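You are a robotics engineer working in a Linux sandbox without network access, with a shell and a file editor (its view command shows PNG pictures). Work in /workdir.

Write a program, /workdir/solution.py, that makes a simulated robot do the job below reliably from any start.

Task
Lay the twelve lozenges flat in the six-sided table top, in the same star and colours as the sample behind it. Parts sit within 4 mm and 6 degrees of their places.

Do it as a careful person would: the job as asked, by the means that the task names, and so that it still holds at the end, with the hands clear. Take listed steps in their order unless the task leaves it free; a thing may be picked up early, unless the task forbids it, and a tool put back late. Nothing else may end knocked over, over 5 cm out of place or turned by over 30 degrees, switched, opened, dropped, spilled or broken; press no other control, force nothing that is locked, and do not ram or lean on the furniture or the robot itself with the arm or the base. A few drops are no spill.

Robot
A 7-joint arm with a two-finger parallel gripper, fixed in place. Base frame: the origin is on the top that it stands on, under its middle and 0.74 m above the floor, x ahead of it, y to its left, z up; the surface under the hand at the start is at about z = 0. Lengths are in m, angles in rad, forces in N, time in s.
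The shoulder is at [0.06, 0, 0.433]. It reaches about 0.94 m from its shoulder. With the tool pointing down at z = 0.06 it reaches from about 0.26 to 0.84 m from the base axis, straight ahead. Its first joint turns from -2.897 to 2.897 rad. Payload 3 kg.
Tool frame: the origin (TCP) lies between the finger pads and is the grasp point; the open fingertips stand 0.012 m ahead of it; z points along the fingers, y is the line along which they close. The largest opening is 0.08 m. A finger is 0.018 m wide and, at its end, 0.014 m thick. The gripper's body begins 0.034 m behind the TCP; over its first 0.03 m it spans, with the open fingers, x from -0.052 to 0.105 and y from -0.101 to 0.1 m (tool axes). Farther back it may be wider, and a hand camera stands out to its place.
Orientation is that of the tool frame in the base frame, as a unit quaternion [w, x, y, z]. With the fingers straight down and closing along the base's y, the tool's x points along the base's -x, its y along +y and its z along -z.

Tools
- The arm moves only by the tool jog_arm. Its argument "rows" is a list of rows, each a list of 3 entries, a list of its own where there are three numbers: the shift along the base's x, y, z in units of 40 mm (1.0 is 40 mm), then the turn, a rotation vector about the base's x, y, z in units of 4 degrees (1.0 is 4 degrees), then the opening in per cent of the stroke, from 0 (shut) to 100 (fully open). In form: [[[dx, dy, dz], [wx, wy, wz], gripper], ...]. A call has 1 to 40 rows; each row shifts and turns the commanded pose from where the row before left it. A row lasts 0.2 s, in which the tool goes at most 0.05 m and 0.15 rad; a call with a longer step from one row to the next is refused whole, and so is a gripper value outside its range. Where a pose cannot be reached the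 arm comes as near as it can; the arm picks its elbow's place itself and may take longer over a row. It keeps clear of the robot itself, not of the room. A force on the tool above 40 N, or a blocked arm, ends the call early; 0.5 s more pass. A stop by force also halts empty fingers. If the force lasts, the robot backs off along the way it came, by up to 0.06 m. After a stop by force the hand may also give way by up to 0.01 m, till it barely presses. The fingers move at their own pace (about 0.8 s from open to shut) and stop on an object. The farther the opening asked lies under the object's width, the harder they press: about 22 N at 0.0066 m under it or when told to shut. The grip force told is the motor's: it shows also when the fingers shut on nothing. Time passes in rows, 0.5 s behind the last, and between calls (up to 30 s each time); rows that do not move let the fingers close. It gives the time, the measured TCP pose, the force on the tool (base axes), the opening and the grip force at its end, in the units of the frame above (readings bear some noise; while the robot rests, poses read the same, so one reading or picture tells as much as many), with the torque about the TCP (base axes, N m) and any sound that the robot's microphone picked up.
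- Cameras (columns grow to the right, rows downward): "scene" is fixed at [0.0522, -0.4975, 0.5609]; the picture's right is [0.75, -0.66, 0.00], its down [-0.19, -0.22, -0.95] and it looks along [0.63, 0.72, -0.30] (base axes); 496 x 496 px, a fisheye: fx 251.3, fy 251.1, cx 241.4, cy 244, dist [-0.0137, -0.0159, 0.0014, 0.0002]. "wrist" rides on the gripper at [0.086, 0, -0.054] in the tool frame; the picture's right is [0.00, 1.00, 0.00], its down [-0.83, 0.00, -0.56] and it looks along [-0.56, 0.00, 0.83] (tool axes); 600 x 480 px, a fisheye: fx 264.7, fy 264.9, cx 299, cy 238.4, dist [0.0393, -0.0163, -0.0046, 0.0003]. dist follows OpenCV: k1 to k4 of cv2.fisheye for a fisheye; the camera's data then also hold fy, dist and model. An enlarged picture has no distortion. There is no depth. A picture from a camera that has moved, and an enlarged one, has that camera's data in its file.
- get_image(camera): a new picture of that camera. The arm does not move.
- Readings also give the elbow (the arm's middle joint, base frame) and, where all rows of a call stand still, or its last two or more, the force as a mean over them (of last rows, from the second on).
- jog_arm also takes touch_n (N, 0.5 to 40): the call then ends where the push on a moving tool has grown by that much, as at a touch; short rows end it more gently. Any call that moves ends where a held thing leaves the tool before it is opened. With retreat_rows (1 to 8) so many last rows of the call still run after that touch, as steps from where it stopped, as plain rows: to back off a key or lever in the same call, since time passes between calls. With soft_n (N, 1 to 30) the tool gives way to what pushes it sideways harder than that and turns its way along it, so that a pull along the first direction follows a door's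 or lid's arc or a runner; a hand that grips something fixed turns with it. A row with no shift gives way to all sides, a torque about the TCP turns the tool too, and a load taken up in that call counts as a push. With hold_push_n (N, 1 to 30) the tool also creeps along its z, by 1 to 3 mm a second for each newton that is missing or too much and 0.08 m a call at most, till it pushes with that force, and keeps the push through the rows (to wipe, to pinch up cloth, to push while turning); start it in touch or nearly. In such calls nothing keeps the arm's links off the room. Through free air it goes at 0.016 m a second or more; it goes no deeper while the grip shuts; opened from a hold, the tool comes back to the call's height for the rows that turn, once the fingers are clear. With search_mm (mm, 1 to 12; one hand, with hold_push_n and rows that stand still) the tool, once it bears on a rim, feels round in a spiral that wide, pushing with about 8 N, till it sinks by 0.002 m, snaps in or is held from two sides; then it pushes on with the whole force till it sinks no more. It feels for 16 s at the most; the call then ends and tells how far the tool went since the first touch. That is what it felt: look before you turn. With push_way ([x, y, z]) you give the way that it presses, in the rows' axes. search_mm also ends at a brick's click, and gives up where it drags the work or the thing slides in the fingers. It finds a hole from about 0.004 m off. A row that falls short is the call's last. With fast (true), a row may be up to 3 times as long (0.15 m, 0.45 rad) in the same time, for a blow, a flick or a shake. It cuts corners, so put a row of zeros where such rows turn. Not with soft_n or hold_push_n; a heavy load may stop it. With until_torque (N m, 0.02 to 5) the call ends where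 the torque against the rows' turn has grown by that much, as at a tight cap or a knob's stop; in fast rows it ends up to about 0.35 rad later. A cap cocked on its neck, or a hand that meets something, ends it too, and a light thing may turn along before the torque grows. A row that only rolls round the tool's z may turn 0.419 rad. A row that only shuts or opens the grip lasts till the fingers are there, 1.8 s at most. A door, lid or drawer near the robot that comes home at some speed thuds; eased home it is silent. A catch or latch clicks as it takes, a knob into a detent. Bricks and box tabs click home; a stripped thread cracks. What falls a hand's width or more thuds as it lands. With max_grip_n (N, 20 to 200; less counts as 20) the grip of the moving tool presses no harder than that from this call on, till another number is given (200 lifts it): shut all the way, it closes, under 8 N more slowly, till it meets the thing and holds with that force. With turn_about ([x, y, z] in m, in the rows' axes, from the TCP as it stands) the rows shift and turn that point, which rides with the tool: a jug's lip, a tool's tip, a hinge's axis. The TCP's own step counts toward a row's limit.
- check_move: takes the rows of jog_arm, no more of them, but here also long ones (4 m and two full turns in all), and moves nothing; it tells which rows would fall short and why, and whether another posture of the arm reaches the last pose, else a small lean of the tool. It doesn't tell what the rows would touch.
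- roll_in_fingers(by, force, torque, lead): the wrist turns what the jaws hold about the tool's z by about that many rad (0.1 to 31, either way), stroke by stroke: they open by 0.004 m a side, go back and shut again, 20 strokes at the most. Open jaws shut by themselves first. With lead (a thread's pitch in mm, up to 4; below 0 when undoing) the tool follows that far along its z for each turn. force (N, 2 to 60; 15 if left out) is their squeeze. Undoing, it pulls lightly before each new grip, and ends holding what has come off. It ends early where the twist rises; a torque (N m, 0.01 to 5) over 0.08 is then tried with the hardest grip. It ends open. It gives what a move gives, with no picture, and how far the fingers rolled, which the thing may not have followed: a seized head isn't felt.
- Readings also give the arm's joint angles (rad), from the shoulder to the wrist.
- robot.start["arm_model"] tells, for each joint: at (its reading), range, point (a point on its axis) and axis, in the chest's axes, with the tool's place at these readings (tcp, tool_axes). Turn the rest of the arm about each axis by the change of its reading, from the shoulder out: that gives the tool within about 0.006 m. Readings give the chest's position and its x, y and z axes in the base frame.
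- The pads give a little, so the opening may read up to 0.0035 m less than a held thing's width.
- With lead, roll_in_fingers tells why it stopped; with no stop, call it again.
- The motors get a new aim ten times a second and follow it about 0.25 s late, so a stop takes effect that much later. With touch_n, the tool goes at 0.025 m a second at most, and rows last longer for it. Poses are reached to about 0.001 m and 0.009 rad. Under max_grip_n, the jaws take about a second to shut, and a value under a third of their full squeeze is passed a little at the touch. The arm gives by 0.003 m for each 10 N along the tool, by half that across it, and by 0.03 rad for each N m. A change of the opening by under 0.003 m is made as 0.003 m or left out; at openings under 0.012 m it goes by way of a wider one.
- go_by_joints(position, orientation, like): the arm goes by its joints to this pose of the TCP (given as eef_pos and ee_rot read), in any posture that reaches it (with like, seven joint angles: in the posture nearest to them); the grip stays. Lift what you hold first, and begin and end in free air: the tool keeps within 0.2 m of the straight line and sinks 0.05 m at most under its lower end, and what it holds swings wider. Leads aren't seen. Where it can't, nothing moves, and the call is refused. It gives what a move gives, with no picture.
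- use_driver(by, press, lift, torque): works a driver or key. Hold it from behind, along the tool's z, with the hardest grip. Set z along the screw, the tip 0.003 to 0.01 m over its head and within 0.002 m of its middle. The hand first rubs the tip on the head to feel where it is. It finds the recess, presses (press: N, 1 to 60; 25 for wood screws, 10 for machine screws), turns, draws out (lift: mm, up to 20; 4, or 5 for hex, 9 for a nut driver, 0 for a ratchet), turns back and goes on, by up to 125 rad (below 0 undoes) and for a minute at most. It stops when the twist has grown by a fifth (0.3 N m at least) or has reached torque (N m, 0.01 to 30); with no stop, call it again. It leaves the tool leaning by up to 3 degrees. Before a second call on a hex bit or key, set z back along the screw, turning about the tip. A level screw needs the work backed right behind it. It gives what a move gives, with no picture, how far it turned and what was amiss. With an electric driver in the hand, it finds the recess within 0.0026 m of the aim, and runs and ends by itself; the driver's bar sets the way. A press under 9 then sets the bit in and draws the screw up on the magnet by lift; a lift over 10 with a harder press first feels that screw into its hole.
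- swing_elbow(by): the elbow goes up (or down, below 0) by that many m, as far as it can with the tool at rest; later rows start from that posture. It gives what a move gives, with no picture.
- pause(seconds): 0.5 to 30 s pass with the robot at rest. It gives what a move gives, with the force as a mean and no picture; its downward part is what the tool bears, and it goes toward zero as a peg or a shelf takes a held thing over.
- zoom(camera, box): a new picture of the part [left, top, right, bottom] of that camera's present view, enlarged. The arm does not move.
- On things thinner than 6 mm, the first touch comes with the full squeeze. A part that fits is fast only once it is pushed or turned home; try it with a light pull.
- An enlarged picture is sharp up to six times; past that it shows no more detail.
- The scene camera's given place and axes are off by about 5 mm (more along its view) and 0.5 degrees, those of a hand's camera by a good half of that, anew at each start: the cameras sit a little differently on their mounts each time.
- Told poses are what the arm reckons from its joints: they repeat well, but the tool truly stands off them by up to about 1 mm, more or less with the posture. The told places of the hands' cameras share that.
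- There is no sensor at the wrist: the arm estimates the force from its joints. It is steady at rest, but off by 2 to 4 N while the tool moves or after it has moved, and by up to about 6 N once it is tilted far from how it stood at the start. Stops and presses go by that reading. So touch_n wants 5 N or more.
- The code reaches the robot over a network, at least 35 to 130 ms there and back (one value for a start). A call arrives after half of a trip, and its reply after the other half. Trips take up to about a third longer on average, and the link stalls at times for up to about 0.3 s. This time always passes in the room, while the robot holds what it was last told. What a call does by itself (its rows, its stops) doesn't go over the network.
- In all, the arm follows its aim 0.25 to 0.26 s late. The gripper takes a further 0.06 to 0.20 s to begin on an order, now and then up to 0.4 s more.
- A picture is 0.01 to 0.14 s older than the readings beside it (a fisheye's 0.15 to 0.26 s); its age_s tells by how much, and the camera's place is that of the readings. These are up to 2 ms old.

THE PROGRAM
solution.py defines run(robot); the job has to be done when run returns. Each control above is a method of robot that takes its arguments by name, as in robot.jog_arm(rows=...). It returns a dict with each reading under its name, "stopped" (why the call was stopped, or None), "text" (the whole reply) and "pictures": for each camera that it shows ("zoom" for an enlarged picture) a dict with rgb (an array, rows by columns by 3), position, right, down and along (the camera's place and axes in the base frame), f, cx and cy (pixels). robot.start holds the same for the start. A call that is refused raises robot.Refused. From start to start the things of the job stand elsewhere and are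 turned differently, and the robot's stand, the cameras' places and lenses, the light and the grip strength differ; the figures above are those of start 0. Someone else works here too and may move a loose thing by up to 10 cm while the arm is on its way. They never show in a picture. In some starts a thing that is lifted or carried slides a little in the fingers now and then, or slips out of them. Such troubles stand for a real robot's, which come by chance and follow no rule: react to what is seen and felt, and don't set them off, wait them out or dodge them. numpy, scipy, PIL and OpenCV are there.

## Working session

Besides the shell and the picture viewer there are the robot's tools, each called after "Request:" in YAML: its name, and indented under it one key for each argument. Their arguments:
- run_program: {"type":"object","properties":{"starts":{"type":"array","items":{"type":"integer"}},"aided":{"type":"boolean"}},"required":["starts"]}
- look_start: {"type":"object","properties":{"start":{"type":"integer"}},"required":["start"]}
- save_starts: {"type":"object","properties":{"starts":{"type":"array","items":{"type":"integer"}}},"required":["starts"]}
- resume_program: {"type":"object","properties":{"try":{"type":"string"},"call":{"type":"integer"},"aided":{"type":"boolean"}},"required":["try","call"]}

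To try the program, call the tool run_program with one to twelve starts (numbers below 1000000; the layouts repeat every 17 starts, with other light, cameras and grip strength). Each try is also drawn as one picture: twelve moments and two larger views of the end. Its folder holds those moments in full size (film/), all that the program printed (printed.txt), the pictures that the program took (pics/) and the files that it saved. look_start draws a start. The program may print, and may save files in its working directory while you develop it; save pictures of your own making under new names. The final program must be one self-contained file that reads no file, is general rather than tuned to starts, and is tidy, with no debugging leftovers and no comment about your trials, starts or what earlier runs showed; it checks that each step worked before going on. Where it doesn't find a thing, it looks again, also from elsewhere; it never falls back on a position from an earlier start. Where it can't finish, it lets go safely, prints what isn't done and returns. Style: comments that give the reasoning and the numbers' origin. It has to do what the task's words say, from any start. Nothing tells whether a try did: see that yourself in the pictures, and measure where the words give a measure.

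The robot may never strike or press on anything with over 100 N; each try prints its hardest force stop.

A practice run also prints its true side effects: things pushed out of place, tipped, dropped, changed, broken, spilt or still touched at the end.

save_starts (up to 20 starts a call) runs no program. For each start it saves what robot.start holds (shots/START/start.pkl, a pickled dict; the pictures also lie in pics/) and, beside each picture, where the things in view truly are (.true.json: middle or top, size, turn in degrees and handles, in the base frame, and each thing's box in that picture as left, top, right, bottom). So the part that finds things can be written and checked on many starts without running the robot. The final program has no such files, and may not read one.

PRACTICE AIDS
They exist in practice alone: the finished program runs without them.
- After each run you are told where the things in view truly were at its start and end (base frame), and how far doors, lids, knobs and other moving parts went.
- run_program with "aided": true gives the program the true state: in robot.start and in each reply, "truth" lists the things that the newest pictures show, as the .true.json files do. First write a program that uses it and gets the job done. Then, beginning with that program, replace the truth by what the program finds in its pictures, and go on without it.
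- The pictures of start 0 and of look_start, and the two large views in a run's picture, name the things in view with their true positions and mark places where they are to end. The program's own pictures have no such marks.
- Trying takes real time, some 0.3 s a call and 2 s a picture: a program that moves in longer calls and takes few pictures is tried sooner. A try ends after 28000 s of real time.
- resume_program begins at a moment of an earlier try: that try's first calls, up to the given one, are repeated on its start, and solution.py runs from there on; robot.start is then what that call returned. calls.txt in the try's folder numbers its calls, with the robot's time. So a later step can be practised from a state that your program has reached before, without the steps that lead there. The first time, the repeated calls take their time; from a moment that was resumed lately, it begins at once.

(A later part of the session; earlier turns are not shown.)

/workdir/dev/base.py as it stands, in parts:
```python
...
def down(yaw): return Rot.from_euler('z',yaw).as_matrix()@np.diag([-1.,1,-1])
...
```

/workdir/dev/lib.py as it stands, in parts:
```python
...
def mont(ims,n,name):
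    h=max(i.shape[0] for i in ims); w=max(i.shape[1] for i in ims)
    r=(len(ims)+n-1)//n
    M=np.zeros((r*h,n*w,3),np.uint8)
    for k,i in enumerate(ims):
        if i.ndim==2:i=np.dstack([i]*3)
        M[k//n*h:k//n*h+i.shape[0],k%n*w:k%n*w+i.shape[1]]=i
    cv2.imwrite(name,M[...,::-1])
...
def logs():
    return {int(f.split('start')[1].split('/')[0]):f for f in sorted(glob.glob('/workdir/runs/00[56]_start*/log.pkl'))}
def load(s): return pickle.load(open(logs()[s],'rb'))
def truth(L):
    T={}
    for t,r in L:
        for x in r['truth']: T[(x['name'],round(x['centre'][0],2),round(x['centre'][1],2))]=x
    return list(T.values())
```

View /tmp/v/a.png

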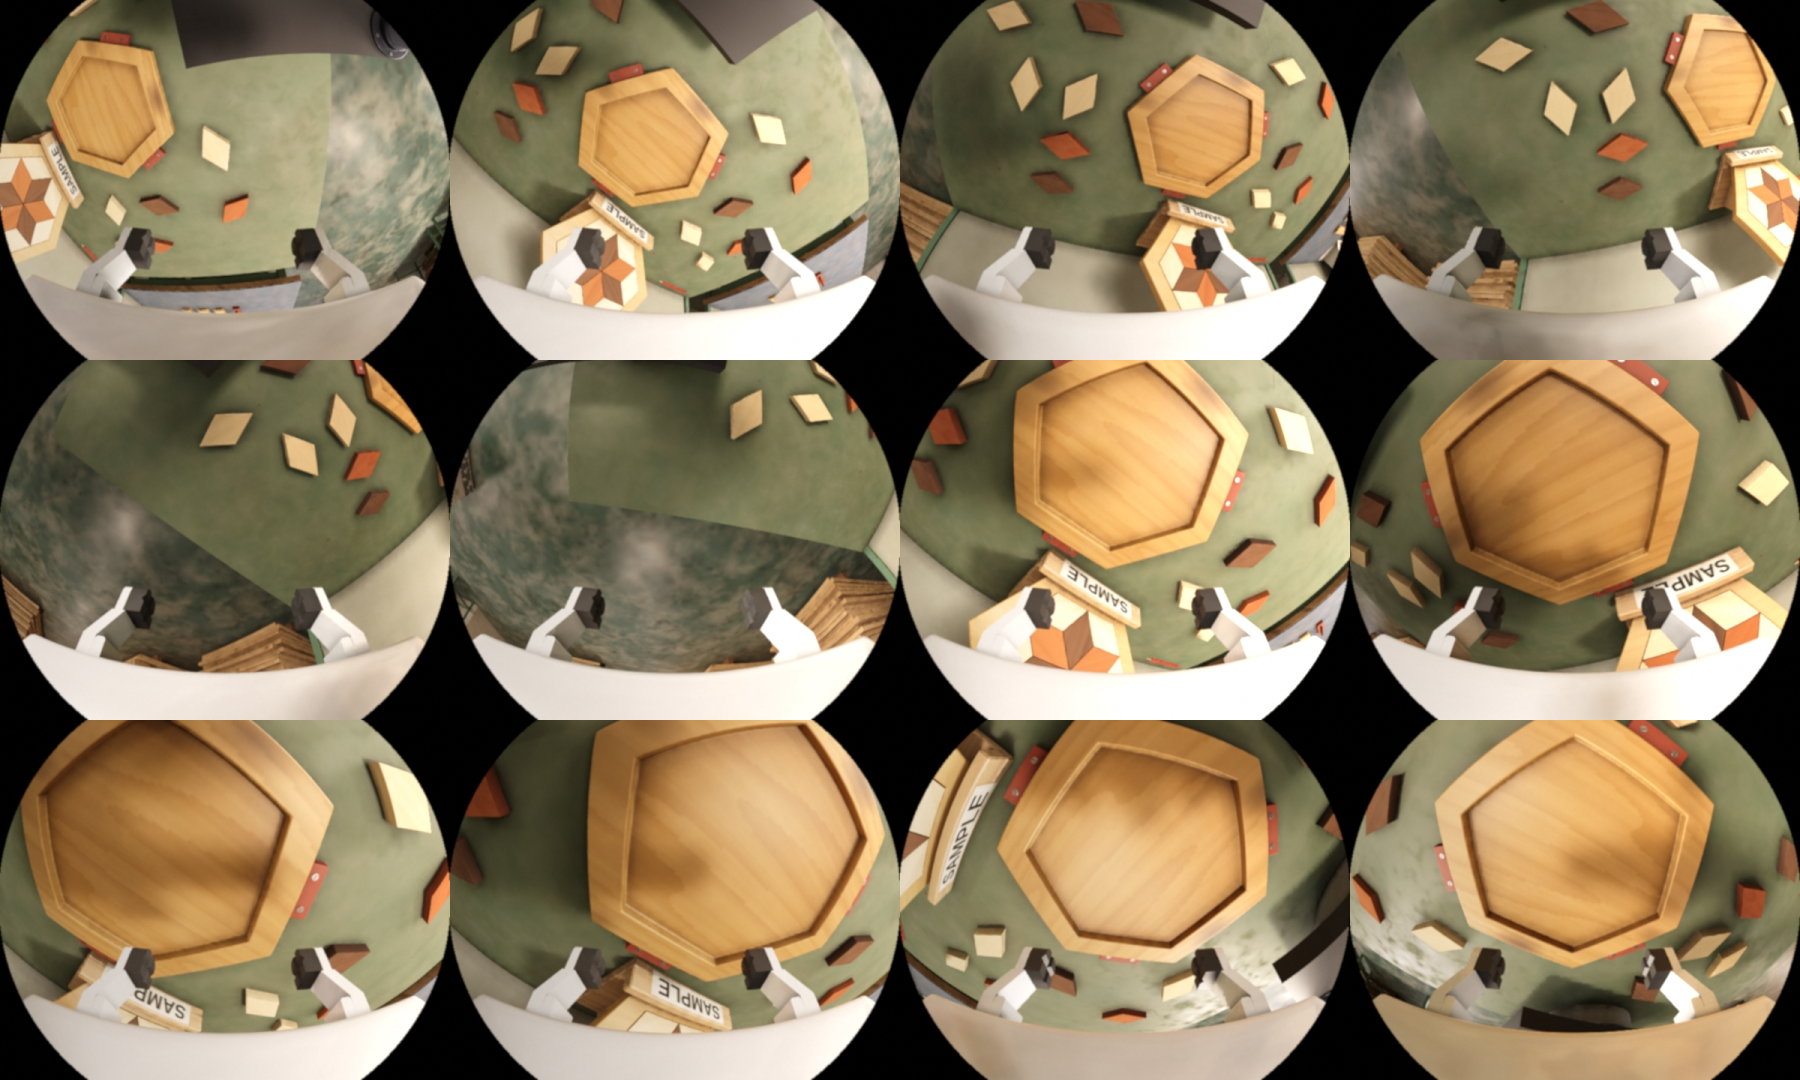

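```bash
mkdir -p /workdir/src; cd /workdir/src; cat > p1_geometry.py <<'E'
import itertools
from dataclasses import dataclass

import cv2
import numpy as np
from scipy.ndimage import gaussian_filter1d, maximum_filter
from scipy.spatial.transform import Rotation

# ---------------------------------------------------------------- sizes (m, rad)

# A lozenge is a prism on a 60 degree rhombus. Its frame lies in the middle of its top face,
# with x along the long diagonal.
SIDE, THICK = 0.061, 0.017
FLATS = SIDE * np.sin(np.pi / 3)        # between two parallel sides; also half the long diagonal

# The table top is a hexagonal tray. Its frame lies in its middle at the height of the rim,
# with x toward the side that faces the sample. Widths are from the middle to a side.
TRAY_OUTER, TRAY_INNER = 0.1385, 0.1085
RIM_Z, FLOOR_Z = 0.020, 0.008
LAID_Z = FLOOR_Z + THICK                # top face of a lozenge that lies in the tray

# The robot: where its first joint's axis stands, and the tool's axes when it points down.
AXIS = np.array([0.06, 0.0])
DOWN = np.diag([-1.0, 1.0, -1.0])
TIP = 0.012                             # fingertips ahead of the grasp point
STROKE = 0.08


# ---------------------------------------------------------------- geometry

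def frame(position=(0, 0, 0), turn=(0, 0, 0)):
    """A 4 x 4 pose from a position and a rotation vector."""
    pose = np.eye(4)
    pose[:3, :3] = Rotation.from_rotvec(turn).as_matrix()
    pose[:3, 3] = position
    return pose


def level(x, y, z, yaw):
    return frame((x, y, z), (0, 0, yaw))


def apply(pose, points):
    return np.asarray(points) @ pose[:3, :3].T + pose[:3, 3]


def inverse(pose):
    return np.linalg.inv(pose)


def shifted(pose, shift):
    moved = pose.copy()
    moved[:3, 3] += shift
    return moved


def difference(goal, pose):
    """Shift and rotation vector, in base axes, that take pose to goal."""
    turn = Rotation.from_matrix(goal[:3, :3] @ pose[:3, :3].T).as_rotvec()
    return np.r_[goal[:3, 3] - pose[:3, 3], turn]


def advanced(pose, step):
    """The pose after a step of the kind that difference() gives."""
    moved = shifted(pose, step[:3])
    moved[:3, :3] = Rotation.from_rotvec(step[3:]).as_matrix() @ pose[:3, :3]
    return moved


def yaw_of(pose):
    return np.arctan2(pose[1, 0], pose[0, 0])


def tilt_of(pose):
    return np.arccos(min(1.0, abs(pose[2, 2])))


def heading(angle):
    return np.array([np.cos(angle), np.sin(angle), 0.0])


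def apart(a, b):
    """Distance between two poses, seen from above."""
    return np.linalg.norm(a[:2, 3] - b[:2, 3])


class Prism:
    """A convex prism that hangs from its top face, which lies at z = 0 of its frame."""

    def __init__(self, corners, height):
        self.height = height
        self.starts = np.array([(x, y, 0.0) for x, y, *_ in corners])
        self.ends = np.roll(self.starts, -1, axis=0)
        outward = np.cross(self.ends - self.starts, (0, 0, 1))
        self.normals = outward / np.linalg.norm(outward, axis=1, keepdims=True)
        self.offsets = (self.normals * self.starts).sum(axis=1)

    def outside(self, points):
        """How far points lie outside the outline, seen along the prism's z."""
        return (points @ self.normals.T - self.offsets).max(axis=-1)

    def clearance(self, points):
        """A lower bound of the points' distance from the solid; below 0 inside it."""
        z = points[..., 2]
        return np.maximum(self.outside(points), np.maximum(z, -self.height - z))


def hexagon(to_side, height):
    return Prism([heading(np.pi / 6 + k * np.pi / 3) * to_side / np.cos(np.pi / 6)
                  for k in range(6)], height)


LOZENGE = Prism([(FLATS, 0), (0, SIDE / 2), (-FLATS, 0), (0, -SIDE / 2)], THICK)
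TRAY = hexagon(TRAY_OUTER, RIM_Z)
RECESS = hexagon(TRAY_INNER, RIM_Z - FLOOR_Z)

# Points spread over the inner 60 % of a lozenge's top face, to read its colour.
FACE = np.array([(FLATS * (u + v) / 2, SIDE * (u - v) / 4, 0.0)
                 for u in np.linspace(-0.6, 0.6, 5) for v in np.linspace(-0.6, 0.6, 5)])


def pattern(corner_radius, star_radius):
    """The twelve cells in a hexagon's frame: six across its corners, then the star's six points."""
    corners = [level(*heading(a) * corner_radius, a + np.pi / 2)
               for a in np.radians(np.arange(30, 360, 60))]
    star = [level(*heading(a) * star_radius, a) for a in np.radians(np.arange(0, 360, 60))]
    return corners + star

E
cat > p2_vision.py <<'E'

# ---------------------------------------------------------------- pictures

# Colours are taken as (lightness, red - green, green - blue) of the square roots of the pixel
# values: on that scale a wood keeps nearly the same two chroma values in light and in shade.
# Lightness counts less, since shadows change it too.
COLOUR_AXES = np.array([[0, 0.4, 0], [1, -1, 0], [0, 1, -1]], np.float32)


class View:
    """One picture of the hand camera, with the pixels that show the hand itself blanked out."""

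    def __init__(self, picture, tool, opening, mount):
        self.lens = picture
        self.mount = mount                  # shared correction of the camera's told pose
        axes = np.stack([picture["right"], picture["down"], picture["along"]], axis=1)
        self.told = frame(picture["position"], Rotation.from_matrix(axes).as_rotvec())
        self.tool = tool
        self.image = cv2.GaussianBlur(np.sqrt(picture["rgb"].astype(np.float32)), (0, 0), 0.6)
        self.image = self.image @ COLOUR_AXES.T
        self.image[self._hidden(opening)] = np.nan

    @property
    def pose(self):
        return self.told @ self.mount

    def _hidden(self, opening):
        height, width = self.image.shape[:2]
        # Outside the lens's circle the picture is black all over.
        dark = (cv2.blur(self.lens["rgb"].max(axis=2), (3, 3)) < 14).astype(np.uint8)
        rows, columns = np.indices((height, width))
        dark[np.hypot(columns - self.lens["cx"], rows - self.lens["cy"]) < 0.45 * width] = 0
        mask = cv2.dilate(dark, np.ones((9, 9), np.uint8))
        # The gripper's body fills the picture below its front edge, 0.034 m behind the TCP.
        edge = [(0.034, y, -0.034) for y in np.linspace(-0.13, 0.13, 27)]
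        outline = self.pixels(apply(self.tool, edge))
        outline = np.vstack([outline, [(width, height), (0, height)]])
        cv2.fillPoly(mask, [outline.round().astype(np.int32)], 1)
        for side in (-1, 1):
            finger = [(x, side * (opening / 2 + y), z) for x in (-0.012, 0.012) for y, z in
                      ((-0.001, 0.014), (0.018, 0.014), (-0.001, -0.012), (0.038, -0.03),
                       (0.008, -0.04), (0.038, -0.04))]
            hull = cv2.convexHull(self.pixels(apply(self.tool, finger)).round().astype(np.int32))
            cv2.fillConvexPoly(mask, hull, 1)
        return mask > 0

    def pixels(self, points):
        """Projection by OpenCV's fisheye model."""
        x, y, z = np.moveaxis(apply(inverse(self.pose), points), -1, 0)
        off_axis = np.hypot(x, y) + 1e-12
        angle = np.minimum(np.arctan2(off_axis, z), 1.5)
        scale = angle * np.polyval([*self.lens["dist"][::-1], 1], angle ** 2) / off_axis
        return np.stack([self.lens["cx"] + self.lens["f"] * scale * x,
                         self.lens["cy"] + self.lens["fy"] * scale * y], axis=-1)

    def colours(self, points):
        """The colour at each point in space; NaN where the picture does not show it."""
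        where = self.pixels(points).astype(np.float32)
        grid = where.reshape(-1, where.shape[-2], 2)
        read = cv2.remap(self.image, grid, None, cv2.INTER_LINEAR, borderValue=(np.nan,) * 3)
        return read.reshape(*where.shape[:-1], 3)

    def pixel_size(self, point):
        return np.linalg.norm(point - self.pose[:3, 3]) / self.lens["f"]


def outline_candidates(views, shape, middle, reach, step, count):
    """Level poses, at the height of middle and within reach of it, where shape's outline shows.

    Each view is redrawn as seen from above. Edges at that height coincide in all views and
    edges at other heights do not, so the mean edge strength picks out the right ones.
    """
    ticks = np.arange(-reach, reach + step / 2, step)
    plane = np.stack([*np.meshgrid(ticks, ticks), np.zeros((len(ticks),) * 2)], axis=-1) + middle
    half = 0.4 * np.linalg.norm(shape.ends[0] - shape.starts[0]) / step
    u, v = np.meshgrid(*[np.arange(-int(half) - 2, int(half) + 3)] * 2)
    directions = np.radians(np.arange(0, 180, 5))
    strength = np.zeros((len(directions), len(ticks), len(ticks)), np.float32)
    weight = np.zeros_like(strength)
    for view in views:
        flat = cv2.GaussianBlur(view.colours(plane), (5, 5), 1.0)
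        slopes = [cv2.Sobel(flat, cv2.CV_32F, *order) / 2 for order in ((1, 0), (0, 1))]
        seen = np.isfinite(slopes[0] + slopes[1]).all(axis=2)
        slopes = [np.where(seen[..., None], slope, 0) for slope in slopes]
        sharpness = np.linalg.norm(plane - view.pose[:3, 3], axis=2) ** -3.0 * seen
        for k, a in enumerate(directions):
            cos, sin = float(np.cos(a)), float(np.sin(a))
            line = np.clip(1 - abs(u * cos + v * sin), 0, 1) * (abs(v * cos - u * sin) <= half)
            across = cv2.filter2D(slopes[0] * cos + slopes[1] * sin, -1, line / line.sum())
            strength[k] += sharpness * np.tanh(np.linalg.norm(across, axis=2) / 1.5)
            weight[k] += sharpness
    strength /= weight + 1e-6
    # The outline repeats after half a turn (lozenge) or a sixth of one (hexagon).
    yaws = directions if len(shape.starts) == 4 else directions[:12]
    score = np.zeros((len(yaws), len(ticks), len(ticks)), np.float32)
    for k, yaw in enumerate(yaws):
        turn = level(0, 0, 0, yaw)
        for centre, normal in zip(apply(turn, (shape.starts + shape.ends) / 2),
                                  apply(turn, shape.normals)):
            index = round(np.degrees(np.arctan2(normal[1], normal[0])) / 5) % len(directions)
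            move = np.float32([[1, 0, -centre[0] / step], [0, 1, -centre[1] / step]])
            score[k] += cv2.warpAffine(strength[index], move, score.shape[1:]) / len(shape.starts)
    peaks = (score == maximum_filter(score, (7, 9, 9), mode="wrap")) & (score > 0.3)
    found = sorted(np.argwhere(peaks), key=lambda peak: -score[tuple(peak)])
    return [level(*plane[row, column], yaws[k]) for k, row, column in found[:count]]


# ---------------------------------------------------------------- fitting shapes to edges

@dataclass
class Edges:
    """Short stretches of a shape's edges and where one view shows them; a row per stretch."""
    points: np.ndarray          # on the shape, in its frame
    normals: np.ndarray         # square to the edge and to the line of sight, in base axes
    seen_at: np.ndarray         # in the base frame
    sigma: np.ndarray           # how well that place is known
    contrast: np.ndarray
    side: np.ndarray
    outline: np.ndarray         # true on the silhouette, false on a crease inside it

    def errors(self, pose):
        return ((self.seen_at - apply(pose, self.points)) * self.normals).sum(axis=1)

    def weights(self, pose, spread):
        """Inverse variances, cut down for faint edges and for those far from the fit."""
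        scale = np.hypot(self.sigma, spread)
        return (np.clip(self.contrast / 0.6 - 0.3, 0, 1) / self.sigma ** 2
                / (1 + (self.errors(pose) / (2 * scale)) ** 2) ** 2)

    def slopes(self, pose, about):
        """How the errors fall as the shape is shifted, and turned about a point."""
        arms = apply(pose, self.points) - about
        return np.hstack([self.normals, np.cross(arms, self.normals)])


def find_edges(view, shape, pose, reach, feet=True):
    """Looks for each visible edge of the shape, up to reach to either side of where pose puts it.

    Of a side that faces the camera both the foot and the upper crease show. Without feet, only
    the top face's edges are used: for a lozenge whose sides are hidden by its neighbours.
    """
    eye = view.pose[:3, 3]
    facing = shape.normals @ apply(inverse(pose), eye) - shape.offsets
    lines = []
    for k, (a, b) in enumerate(zip(shape.starts, shape.ends)):
        drop = np.array([0, 0, -shape.height])
        distance = np.linalg.norm(apply(pose, (a + b) / 2) - eye)
        wall = shape.height * facing[k] / distance          # how wide the side looks
        if wall <= 0 or not feet:
            lines.append((a, b, k, True, reach))
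        else:
            lines.append((a + drop, b + drop, k, True, reach))
            if wall > max(1.5 * reach, 5 * distance / view.lens["f"]):
                lines.append((a, b, k, False, reach))
    found = []
    for a, b, k, outline, reach in lines:
        stretches = round(np.linalg.norm(b - a) / 0.012)
        along = np.linspace(0.07, 0.93, 5 * stretches).reshape(stretches, 5, 1)
        local = a + along * (b - a)
        points = apply(pose, local)
        normals = np.cross(pose[:3, :3] @ (b - a), eye - points[0, 0])
        normals /= np.linalg.norm(normals)
        pixel = view.pixel_size(points.mean(axis=(0, 1)))
        span = max(reach, 2.5 * pixel)
        step = max(pixel / 3, span / 24)
        blur = max(0.6 * pixel, span / 8) / step
        offsets = step * np.arange(-int(span / step + 2 * blur), int(span / step + 2 * blur) + 1)
        profile = view.colours(points[:, :, None] + offsets[:, None] * normals).mean(axis=1)
        # Scaled so that a sharp step reads about as its height.
        slope = gaussian_filter1d(profile, blur, axis=1, order=1, mode="nearest")
        slope = np.linalg.norm(slope, axis=2) * 2.5 * np.hypot(blur, pixel / step)
        for row, point in zip(slope, local.mean(axis=1)):
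            if not np.isfinite(row).all():
                continue
            crest = (row[1:-1] >= row[:-2]) & (row[1:-1] > row[2:])
            merit = crest * row[1:-1] * np.exp(-(offsets[1:-1] / span) ** 2)
            i = np.argmax(merit) + 1
            bend = min(row[i - 1] - 2 * row[i] + row[i + 1], -1e-6)
            offset = offsets[i] - step * np.clip((row[i + 1] - row[i - 1]) / (2 * bend), -1, 1)
            sigma = np.hypot(0.4 * pixel, 0.00015) * (1 if outline else 2)
            found.append((point, normals, apply(pose, point) + offset * normals, sigma,
                          row[i] * crest[i - 1], k, outline))
    return Edges(*map(np.array, zip(*found))) if found else None


def fit(views, shape, pose, sigma, reaches, feet=True):
    """Moves pose onto the shape's edges. sigma is how far it may be off: x, y, z and turns.

    Gives the new pose and its support: the share of the outline that was found there, for the
    worst side and on the whole.
    """
    start, prior = pose, np.diag(np.asarray(sigma, float) ** -2)
    seen = []
    for reach in reaches:
        seen = [edges for view in views if (edges := find_edges(view, shape, pose, reach, feet))]
        for spread in (reach, reach / 2, reach / 4, reach / 8):
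            matrix, pull = prior.copy(), prior @ difference(start, pose)
            for edges in seen:
                slopes, weights = edges.slopes(pose, pose[:3, 3]), edges.weights(pose, spread)
                matrix += slopes.T @ (slopes * weights[:, None])
                pull += slopes.T @ (weights * edges.errors(pose))
            pose = advanced(pose, np.linalg.solve(matrix, pull))
    hits, total = np.zeros((2, len(shape.starts)))
    for edges in seen:
        near = abs(edges.errors(pose)) < 0.0008 + 2 * edges.sigma
        np.add.at(hits, edges.side, (near & (edges.contrast > 0.45)) * edges.outline / edges.sigma)
        np.add.at(total, edges.side, edges.outline / edges.sigma)
    shares = hits / np.maximum(total, 1e-9)
    return pose, (shares.min(), shares.mean())


def calibrate(views, tray, mount):
    """Fits the tray's pose and, in place, the camera mount's error to the tray's outer edge.

    Views with the hand turned different ways tell the two apart. Gives the tray's pose and the
    median distance of the edges from the fit.
    """
    # The mount is good to about 3 mm and 0.3 degrees; the tray lies level on the bench.
    prior = np.diag(np.array([0.004] * 3 + [0.01] * 3 + [0.1, 0.1, 0.001, 1e-3, 1e-3, 1]) ** -2)
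    for reach in (0.012, 0.007, 0.004, 0.002, 0.0015):
        seen = [(view, edges) for view in views if (edges := find_edges(view, TRAY, tray, reach))]
        change, errors = np.zeros(12), []
        on_bench = level(*tray[:2, 3], RIM_Z, yaw_of(tray))
        rest = np.r_[difference(np.eye(4), mount), difference(on_bench, tray)]
        rows, weights = [], []
        for view, edges in seen:
            top = edges.outline & (edges.points[:, 2] == 0)
            by_camera = -edges.slopes(tray, view.pose[:3, 3]) @ np.kron(np.eye(2), view.told[:3, :3])
            rows.append(np.hstack([by_camera, edges.slopes(tray, tray[:3, 3])])[top])
            errors.append(edges.errors(tray)[top])
            weights.append(edges.weights(tray, 1.0)[top])
        rows, errors, weights = np.vstack(rows), np.concatenate(errors), np.concatenate(weights)
        for spread in reach / 2 ** np.arange(5):
            robust = weights / (1 + (errors - rows @ change) ** 2 / (spread ** 2 + 0.0006 ** 2)) ** 2
            change = np.linalg.solve(prior + rows.T @ (rows * robust[:, None]),
                                     prior @ rest + rows.T @ (robust * errors))
        mount[:] = advanced(mount, change[:6])
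        tray = advanced(tray, change[6:])
    return tray, np.median(abs(errors - rows @ change))

E
cd ../dev; cat > t_tray.py <<'E'
import sys,time
from lib import *
exec(open('../src/p1_geometry.py').read()+open('../src/p2_vision.py').read())
def tool_of(r):
    q=r['ee_rot'];return frame(r['eef_pos'],Rotation.from_quat([*q[1:],q[0]]).as_rotvec())
def mk(r,mount): return View(r['pictures']['wrist'],tool_of(r),r['width'],mount)
if __name__=='__main__':
  out={};ims=[]
  for s in logs():
    L=load(s);mount=np.eye(4);V=[mk(r,mount) for t,r in L[1:]]
    t0=time.time()
    C=outline_candidates(V[:6],TRAY,np.array([0.3,0,RIM_Z]),0.75,0.005,4)
    F=[fit(V[:6],TRAY,c,[.02,.02,.002,.005,.005,.1],[0.012,0.006]) for c in C]
    T=[t for t in truth(L) if t['name']=='table top'][0]
    tray=max(F,key=lambda f:f[1][1])[0]
    tray,res=calibrate(V,tray,mount)
    print(s,[np.round(f[1][1],2).item() for f in F],np.round((tray[:3,3]-[*T['centre'][:2],0.02])*1000,1),np.round((np.degrees(yaw_of(tray))-T['yaw']+60)%60-30,2),'tilt %.2f'%np.degrees(tilt_of(tray)),'res %.2f'%(res*1000),np.round(difference(mount,np.eye(4))*1000,1),'%.1fs'%(time.time()-t0),
      ' per view',np.round([np.linalg.norm(difference(fit([v],TRAY,tray,[.002,.002,.001,1e-4,1e-4,.003],[.002,.002])[0],tray)[:2])*1000 for v in V[6:]],1))
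    out[s]=(tray,mount)
    im=L[8][1]['pictures']['wrist']['rgb'].copy();im[np.isnan(V[7].image[...,0])]//=2;im[np.isnan(V[7].image[...,0]),2]+=100;ims.append(im[::2,::2])
  pickle.dump(out,open('cal.pkl','wb'));mont(ims,6,'/tmp/v/a.png')
E
python3 t_tray.py
```

```text
Traceback (most recent call last):
  File "/workdir/dev/t_tray.py", line 10, in <module>
    L=load(s);mount=np.eye(4);V=[mk(r,mount) for t,r in L[1:]]
                                 ~~^^^^^^^^^
  File "/workdir/dev/t_tray.py", line 6, in mk
    def mk(r,mount): return View(r['pictures']['wrist'],tool_of(r),r['width'],mount)
                                                        ~~~~~~~^^^
  File "/workdir/dev/t_tray.py", line 5, in tool_of
    q=r['ee_rot'];return frame(r['eef_pos'],Rotation.from_quat([*q[1:],q[0]]).as_rotvec())
      ~^^^^^^^^^^
KeyError: 'ee_rot'
```

View /tmp/v/a.png

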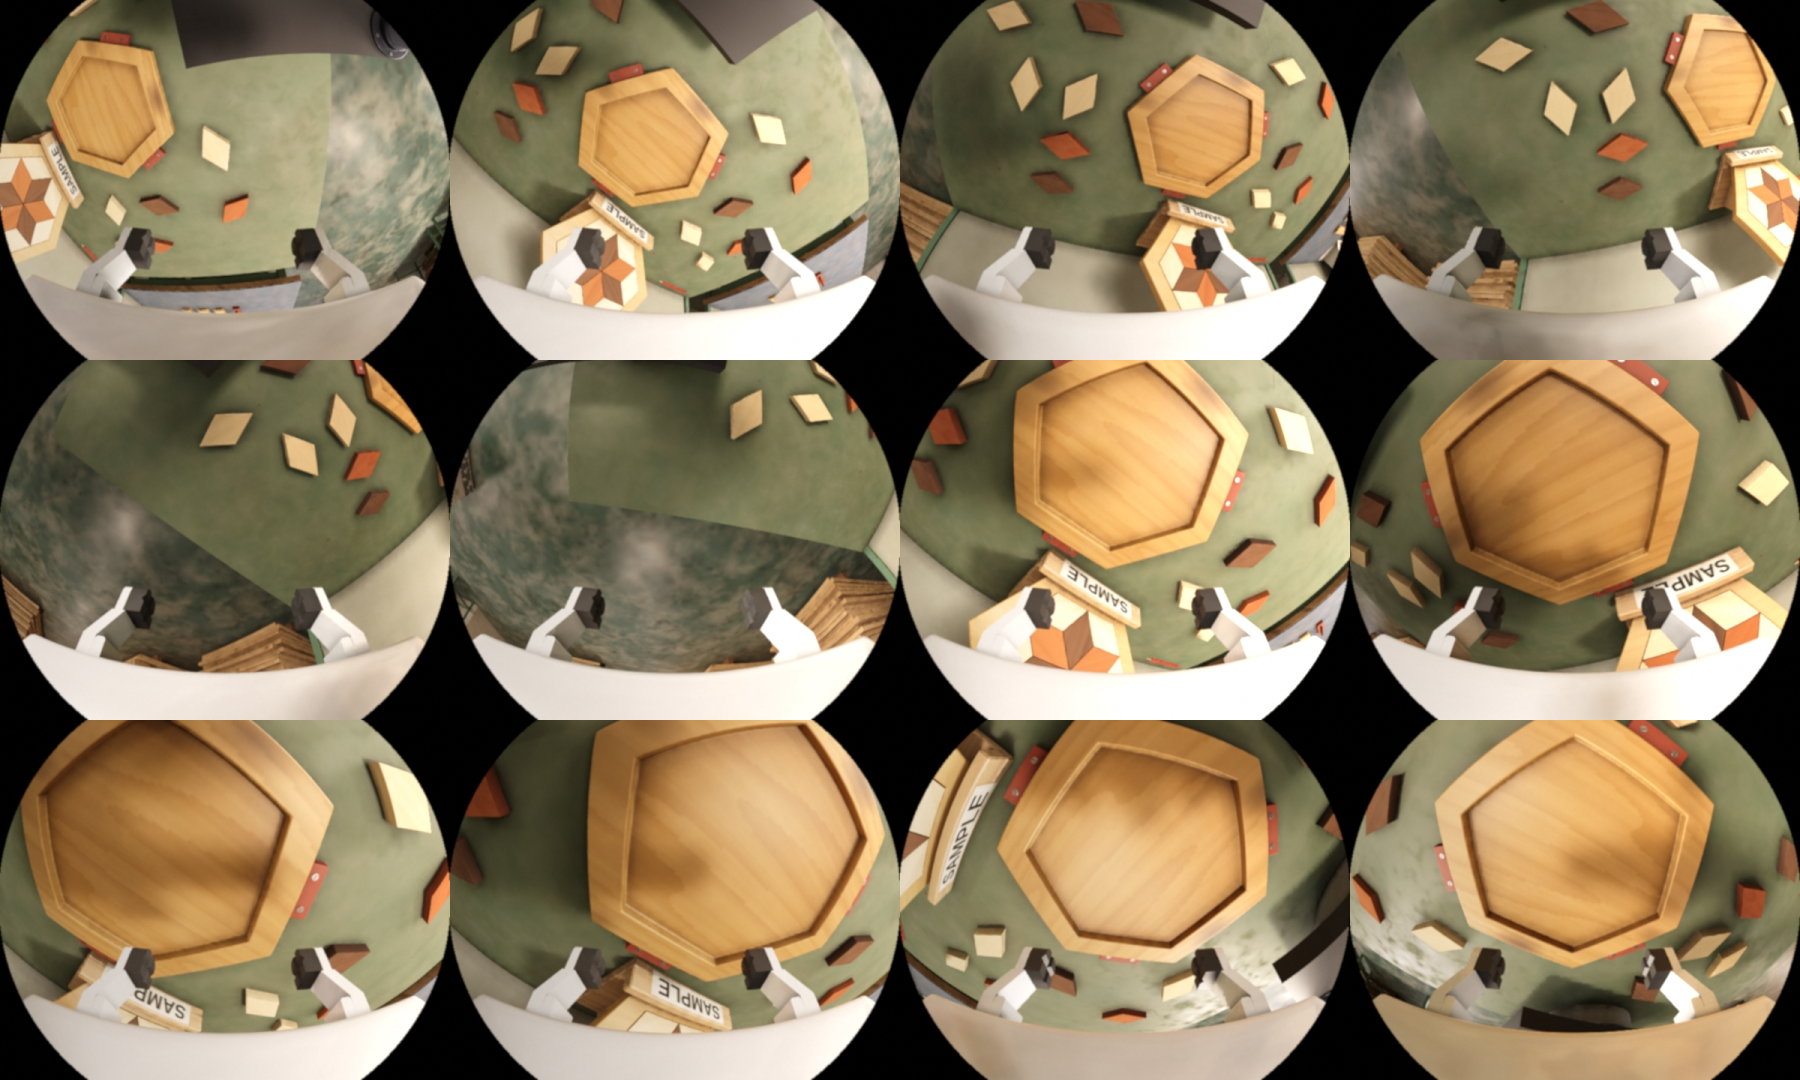

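```bash
cd /workdir/dev; python3 - <<'E'
s=open('t_tray.py').read()
s=s.replace("def mk(r,mount): return View(r['pictures']['wrist'],tool_of(r),r['width'],mount)",
"""def cam(p): return frame(p['position'],Rotation.from_matrix(np.stack([p['right'],p['down'],p['along']],1)).as_rotvec())
def mk(r,mount,st): return View(r['pictures']['wrist'],cam(r['pictures']['wrist'])@inverse(cam(st['pictures']['wrist']))@tool_of(st),0.08,mount)""")
s=s.replace("mk(r,mount) for","mk(r,mount,L[0][1]) for")
s=s.replace("    t0=time.time()\n","    t0=time.time();st=L[0][1];p=st['pictures']['wrist'];h=inverse(tool_of(st))@cam(p);print('     ',np.round(h[:3,3]*1000,1),np.round(h[:3,2],3),p['f'],p['cx'],p['cy'],L[1][1]['pictures']['wrist']['f'])\n")
open('t_tray.py','w').write(s)
E
python3 t_tray.py
```

```text
      [ 85.3  -0.5 -55.2] [-0.561 -0.002  0.828] 264.7 299.0 238.4 264.7
10 [0.88, 0.19, 0.15, 0.3] [ 1.  -1.2  0.3] -0.05 tilt 0.09 res 0.19 [ 0.6 -0.8  7.   0.2  3.6  0. ] 3.4s  per view [0.2 0.3 0.1 0.2 0.2 0.1]
      [ 86.1  -1.1 -54.8] [-0.563  0.001  0.826] 264.7 299.0 238.4 264.7
11 [0.91, 0.21, 0.33, 0.15] [ 0.4 -1.2 -0.1] -0.24 tilt 0.05 res 0.22 [-2.7  0.5 -3.7 -3.4 -1.4  0.9] 3.4s  per view [0.2 0.3 0.7 0.2 0.4 0.1]
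      [ 85.8  -0.9 -54.9] [-0.562  0.001  0.827] 264.7 299.0 238.4 264.7
17 [0.99, 0.24, 0.19, 0.35] [-0.4 -1.6  0. ] -0.18 tilt 0.07 res 0.22 [-0.9 -1.2 -2.4 -3.6  3.3  0.3] 3.5s  per view [0.5 0.2 0.1 0.2 0.3 0.1]
      [ 86.2  -0.9 -54.6] [-0.562  0.001  0.827] 264.7 299.0 238.4 264.7
18 [0.93, 0.24, 0.13, 0.21] [-0.7 -0.9 -0.3] -0.1 tilt 0.02 res 0.18 [-1.8 -1.  -3.7 -4.9 -0.8  0.6] 3.5s  per view [0.3 0.2 0.4 0.4 0.1 0. ]
      [ 86.3   0.5 -55. ] [-0.562 -0.001  0.827] 264.7 299.0 238.4 264.7
19 [0.93, 0.21, 0.23, 0.16] [ 0.2 -0.  -0.3] -0.25 tilt 0.06 res 0.24 [ 0.5  1.2 -2.4 -4.7 -1.4  3.1] 3.5s  per view [0.3 0.2 0.2 0.3 0.4 0.4]
      [ 87.5  -1.2 -55. ] [-0.562  0.001  0.827] 264.7 299.0 238.4 264.7
20 [0.91, 0.22, 0.16, 0.37] [-1.2 -1.1 -0.1] -0.13 tilt 0.13 res 0.20 [-3.4  0.7 -1.9 -1.5  2.2  9.7] 3.4s  per view [0.3 0.2 0.  0.4 0.2 0.3]
      [ 85.9  -1.5 -55. ] [-0.562 -0.     0.827] 264.7 299.0 238.4 264.7
21 [0.61, 0.18, 0.22, 0.22] [ 0.4 -1.9 -0.5] -0.17 tilt 0.09 res 0.20 [ 2.1 -0.3 -7.5  0.4  4.7  4.7] 3.5s  per view [0.4 0.2 0.3 0.3 0.3 0.2]
      [ 87.5  -0.7 -55. ] [-0.562 -0.002  0.827] 264.7 299.0 238.4 264.7
22 [0.84, 0.19, 0.14, 0.15] [-1.5 -0.5  0.1] 0.15 tilt 0.15 res 0.36 [-3.6  1.2  3.7  6.3 19.  -4.1] 3.5s  per view [0.4 1.7 0.5 1.4 0.3 2.2]
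      [ 85.4  -1.2 -55.2] [-0.562  0.001  0.827] 264.7 299.0 238.4 264.7
23 [0.79, 0.2, 0.3, 0.28] [-0.1 -1.3  0.1] -0.19 tilt 0.08 res 0.19 [-0.  -0.   3.7 -2.3 -3.4  1.5] 3.5s  per view [0.4 0.2 0.3 0.3 0.2 0.1]
      [ 86.6  -1.4 -55. ] [-0.562  0.001  0.827] 264.7 299.0 238.4 264.7
7 [0.78, 0.21, 0.19, 0.2] [-0.6 -1.4 -0.1] 0.02 tilt 0.07 res 0.17 [-0.6 -1.3  0.  -1.5  1.2  6.9] 3.4s  per view [0.2 0.1 0.1 0.2 0.2 0.1]
      [ 86.4   1.2 -55.5] [-0.561 -0.001  0.828] 264.7 299.0 238.4 264.7
8 [0.98, 0.17, 0.29, 0.29] [-0.6  1.2 -0.1] -0.14 tilt 0.06 res 0.18 [-0.2 -0.1 -5.6 -2.7  2.6  1.6] 3.6s  per view [0.4 0.1 0.1 0.3 0.1 0.1]
      [ 84.9  -0.8 -55.2] [-0.562  0.002  0.827] 264.7 299.0 238.4 264.7
9 [0.81, 0.15, 0.3, 0.16] [ 1.2 -0.5 -0.4] -0.16 tilt 0.09 res 0.16 [-0.1  1.9 -1.9  4.3  1.   6. ] 3.6s  per view [0.6 0.3 0.3 0.1 0.2 0.2]
      [ 86.5   1.  -55. ] [-0.561  0.002  0.828] 264.7 299.0 238.4 264.7
12 [0.77, 0.12, 0.16, 0.16] [-0.6  1.   0. ] -0.14 tilt 0.07 res 0.20 [-3.9  0.7  1.4  0.1 -0.9 -0.5] 3.5s  per view [0.1 0.3 0.1 0.3 0.  0.1]
      [ 87.2  -0.2 -54.8] [-0.563  0.001  0.826] 264.7 299.0 238.4 264.7
13 [0.91, 0.22, 0.14, 0.16] [-1.2 -0.3 -0.2] -0.06 tilt 0.07 res 0.25 [ 0.8  0.8 -4.6  0.7  3.5 -1.5] 3.4s  per view [0.3 0.  0.  0.4 0.2 0.1]
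      [ 86.1   1.2 -55. ] [-0.562  0.     0.827] 264.7 299.0 238.4 264.7
14 [0.74, 0.22, 0.19, 0.25] [-0.   0.4 -0.3] -0.08 tilt 0.03 res 0.21 [ 0.8  2.7 -1.4 -2.8  4.3  5.1] 3.4s  per view [0.1 0.  0.2 0.3 0.1 0.2]
      [ 85.1   0.8 -54.7] [-0.564 -0.001  0.826] 264.7 299.0 238.4 264.7
15 [0.93, 0.27, 0.26, 0.18] [ 0.5 -0.2 -0.1] 0.02 tilt 0.01 res 0.26 [ 0.1 -2.8 -4.8 -5.7  2.1 -1.1] 3.5s  per view [0.6 0.2 0.1 0.8 0.2 0.1]
      [ 84.9  -0.2 -55. ] [-0.561  0.     0.828] 264.7 299.0 238.4 264.7
16 [0.85, 0.26, 0.22, 0.29] [ 0.8 -0.5  0.1] -0.08 tilt 0.08 res 0.21 [-2.6  0.6  0.8 -4.8 -3.3  8.5] 3.5s  per view [0.2 0.  0.3 0.4 0.4 0.2]
```

View /tmp/v/a.png

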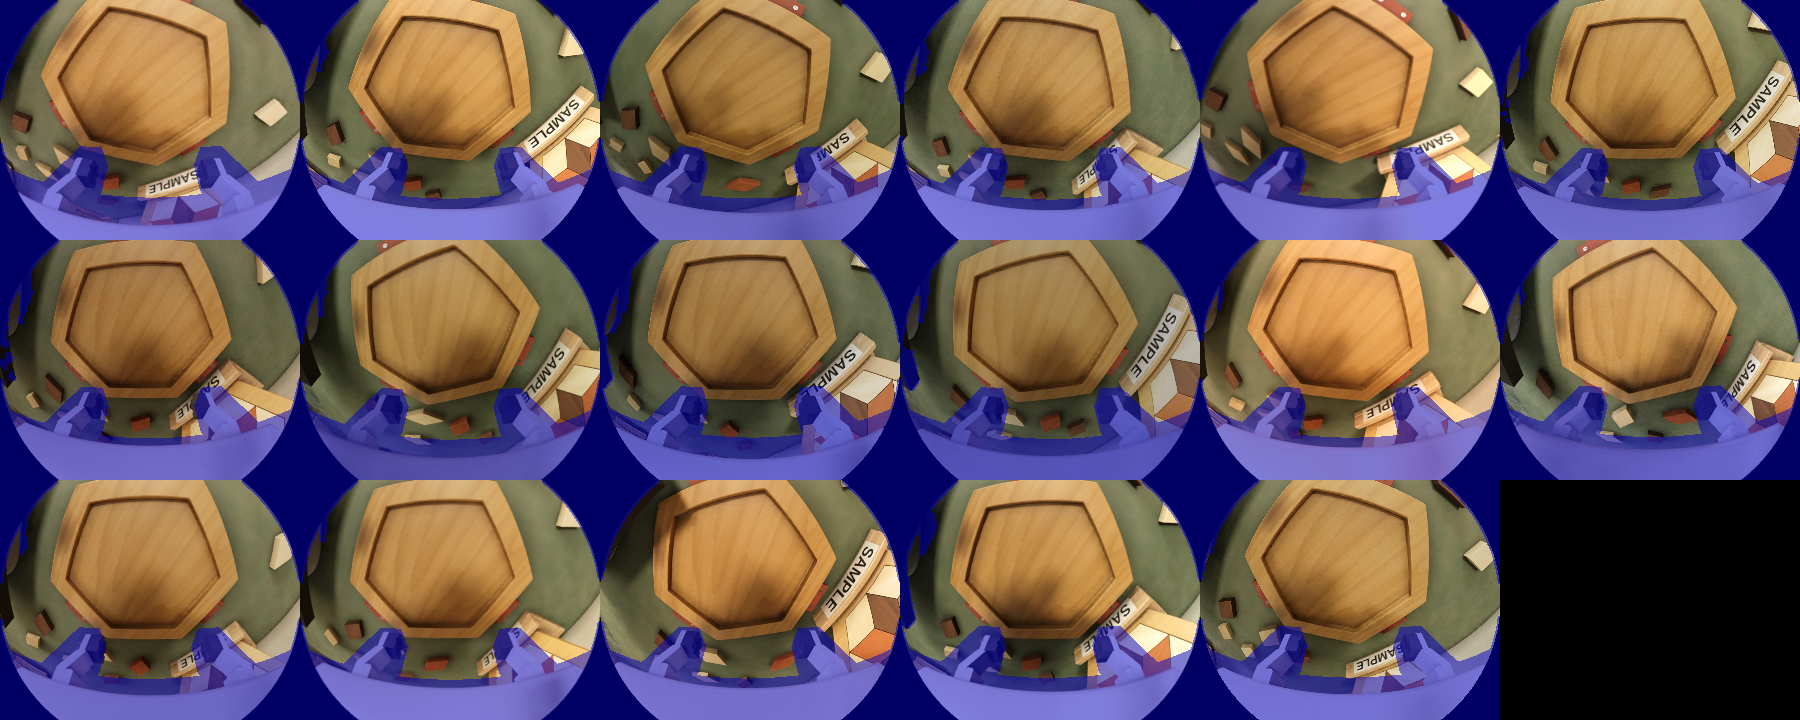

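```bash
cd /workdir/dev; cat > t22.py <<'E'
from t_tray import *
cal=pickle.load(open('cal.pkl','rb'))
L=load(22);tray,mount=cal[22];V=[mk(r,mount,L[0][1]) for t,r in L[1:]]
for i in range(4):
    tray,res=calibrate(V,tray,mount)
    print('%.2f'%(res*1000),np.round(difference(mount,np.eye(4))*1000,1),np.round([np.linalg.norm(difference(fit([v],TRAY,tray,[.002,.002,.001,1e-4,1e-4,.003],[.002,.002])[0],tray)[:2])*1000 for v in V[6:]],1))
# the sample's plane
from scipy.optimize import minimize
cells=pattern(1.5*SIDE,FLATS)
def board(x,y,yaw,lean,h): return level(x,y,h,yaw)@frame(turn=(0,-(np.pi/2-lean),0))
for s in (7,23,15,11,14,12):
    L=load(s);tray,mount=cal[s];V=[mk(r,mount,L[0][1]) for t,r in L[1:]]+[mk(L[0][1],mount,L[0][1])]
    t=[t for t in truth(L) if t['name']=='sample'][0];yaw=np.radians(t['yaw']+90)
    c=np.array([*t['centre'][:2],0])-0.015*heading(yaw)
    B=board(c[0],c[1],yaw,np.radians(18),0.147)
    star=Prism([(0,0),(1,0),(0,1)],0.0)
    for reach in (0.015,0.01,0.006,0.004,0.003,0.002):
        M=np.eye(6)*1e2;pl=np.zeros(6)
        for cell in cells[6:]:
            for v in V:
                e=find_edges(v,LOZENGE,B@cell,reach,feet=False)
                if e is None: continue
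                J=e.slopes(B@cell,B[:3,3]);w=e.weights(B@cell,reach/2);M+=J.T@(J*w[:,None]);pl+=J.T@(w*e.errors(B@cell))
        B=advanced(B,np.linalg.solve(M,pl))
    print(s,'fwd',np.round((B[:3,3]-t['centre'])@heading(yaw),4),'lat',np.round((B[:3,3]-t['centre'])@heading(yaw+np.pi/2),4),'h',np.round(B[2,3],4),'lean',np.round(np.degrees(np.arcsin(B[2,2])),1))
ims=[]
for s in (17,19,9,14):
    L=load(s);tray,mount=cal[s];V=[mk(r,mount,L[0][1]) for t,r in L[1:7]]
    t=[t for t in truth(L) if t['name']=='table top'][0];F=level(*t['centre'][:2],0,np.radians(t['yaw']+90))
    X,Y=np.meshgrid(np.arange(0.6,-0.5,-.0025),np.arange(0.8,-0.8,-.0025),indexing='ij')
    P=apply(F,np.stack([X,Y,0*X],-1))
    c=np.nanmedian([v.colours(P) for v in V],0)
    im=np.clip(np.nan_to_num(c@np.linalg.inv(COLOUR_AXES).T)**2,0,255).astype(np.uint8)
    ims.append(grid(im,0.6,0.8,.0025,0.1))
mont(ims,2,'/tmp/v/a.png')
E
python3 t22.py 2>&1 | grep -v -i 'warn\|nanmed'
```

```text
0.37 [-3.6  1.2  3.7  6.3 19.  -4.1] [0.4 1.7 0.5 1.4 0.3 2.2]
0.38 [-3.6  1.2  3.7  6.3 19.  -4.1] [0.4 1.7 0.5 1.4 0.3 2.2]
0.38 [-3.6  1.2  3.7  6.3 18.9 -4.1] [0.4 1.7 0.5 1.4 0.3 2.2]
0.38 [-3.6  1.2  3.7  6.3 18.9 -4.1] [0.5 1.7 0.5 1.4 0.3 2.2]
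7 fwd -0.0382 lat -0.0017 h 0.1535 lean 15.3
23 fwd -0.0394 lat -0.0012 h 0.1535 lean 13.7
15 fwd -0.04 lat 0.0007 h 0.1549 lean 14.7
11 fwd -0.0377 lat -0.0029 h 0.1537 lean 15.0
14 fwd -0.039 lat -0.0 h 0.153 lean 13.8
12 fwd -0.04 lat -0.0003 h 0.1534 lean 14.8
```

View /tmp/v/a.png

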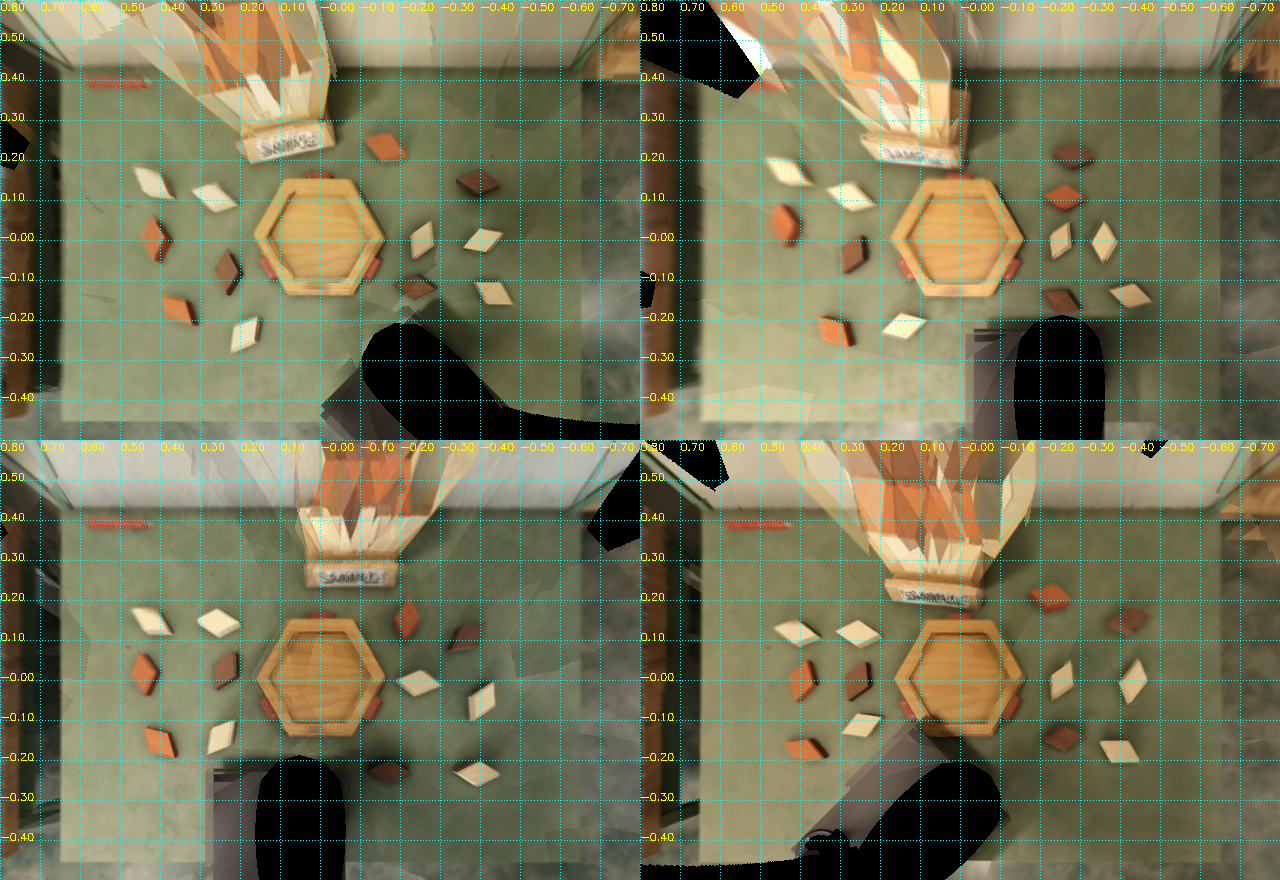

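```bash
cd /workdir/dev; cat > t22.py <<'E'
from t_tray import *
cal=pickle.load(open('cal.pkl','rb'))
L=load(22);tray,mount=cal[22];V=[mk(r,mount,L[0][1]) for t,r in L[1:]]
for v,(t,r) in zip(V,L[1:]):
    e=find_edges(v,TRAY,tray,0.008)
    top=e.outline&(e.points[:,2]==0)&(e.contrast>.5)
    print(np.round(v.told[:3,3],3),r['pictures']['wrist']['age_s'],[np.round(np.median(e.errors(tray)[top&(e.side==k)])*1000,1).item() for k in range(6)])
mount[:]=np.eye(4)
tray,res=calibrate(V[6:],level(.355,-.05,.02,0),mount)
print('%.2f'%(res*1000),np.round(difference(mount,np.eye(4))*1000,1),np.round([np.linalg.norm(difference(fit([v],TRAY,tray,[.002,.002,.001,1e-4,1e-4,.003],[.002,.002])[0],tray)[:2])*1000 for v in V[6:]],1))
E
python3 t22.py 2>&1 | grep -v -i 'warn\|nanmed\|ret\|_mean'; cat ../runs/005_start22/calls.txt | tr '\n' ';'
```

```text
[0.096 0.21  0.365] 0.186 [0.3, nan, nan, nan, nan, nan]
[0.202 0.158 0.365] 0.187 [-0.0, nan, nan, nan, 0.0, 0.4]
[0.264 0.059 0.365] 0.188 [-0.6, 0.1, -0.1, -1.2, -1.4, -1.4]
[ 0.264 -0.06   0.365] 0.189 [-0.7, -0.7, 0.2, 0.7, 0.6, -0.1]
[ 0.202 -0.159  0.365] 0.19 [0.4, 0.2, nan, nan, -0.1, 0.3]
[ 0.096 -0.211  0.364] 0.191 [nan, nan, nan, nan, 0.2, 1.8]
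[ 0.298 -0.042  0.245] 0.179 [-0.4, -0.4, nan, 0.3, 0.3, -0.2]
[0.358 0.032 0.195] 0.179 [0.0, -1.4, -1.2, -0.3, 1.2, 1.1]
[0.3   0.03  0.155] 0.178 [0.1, 0.3, nan, -0.8, -0.8, 0.4]
[ 0.277 -0.108  0.155] 0.196 [1.9, 1.9, nan, -0.1, -0.0, 0.9]
[ 0.358 -0.138  0.195] 0.194 [0.0, 0.2, 0.4, 0.1, 0.0, -0.1]
[ 0.435 -0.08   0.195] 0.194 [1.8, 0.1, -1.5, -1.2, -0.1, 1.6]
0.34 [-2.9  2.4  3.8 11.3 15.5 -7.1] [1.4 0.7 0.5 1.4 0.1 2.8]
1 1.2 s jog_arm;2 4.3 s jog_arm;3 4.4 s get_image;4 6.0 s jog_arm;5 6.1 s get_image;6 7.7 s jog_arm;7 7.8 s get_image;8 9.4 s jog_arm;9 9.4 s get_image;10 11.0 s jog_arm;11 11.1 s get_image;12 12.7 s jog_arm;13 12.8 s get_image;14 15.4 s jog_arm;15 16.8 s jog_arm;16 16.8 s get_image;17 19.4 s jog_arm;18 19.5 s get_image;19 22.1 s jog_arm;20 22.2 s get_image;21 23.9 s jog_arm;22 24.0 s get_image;23 27.2 s jog_arm;24 27.3 s get_image;25 30.1 s jog_arm;26 30.1 s get_image;
```

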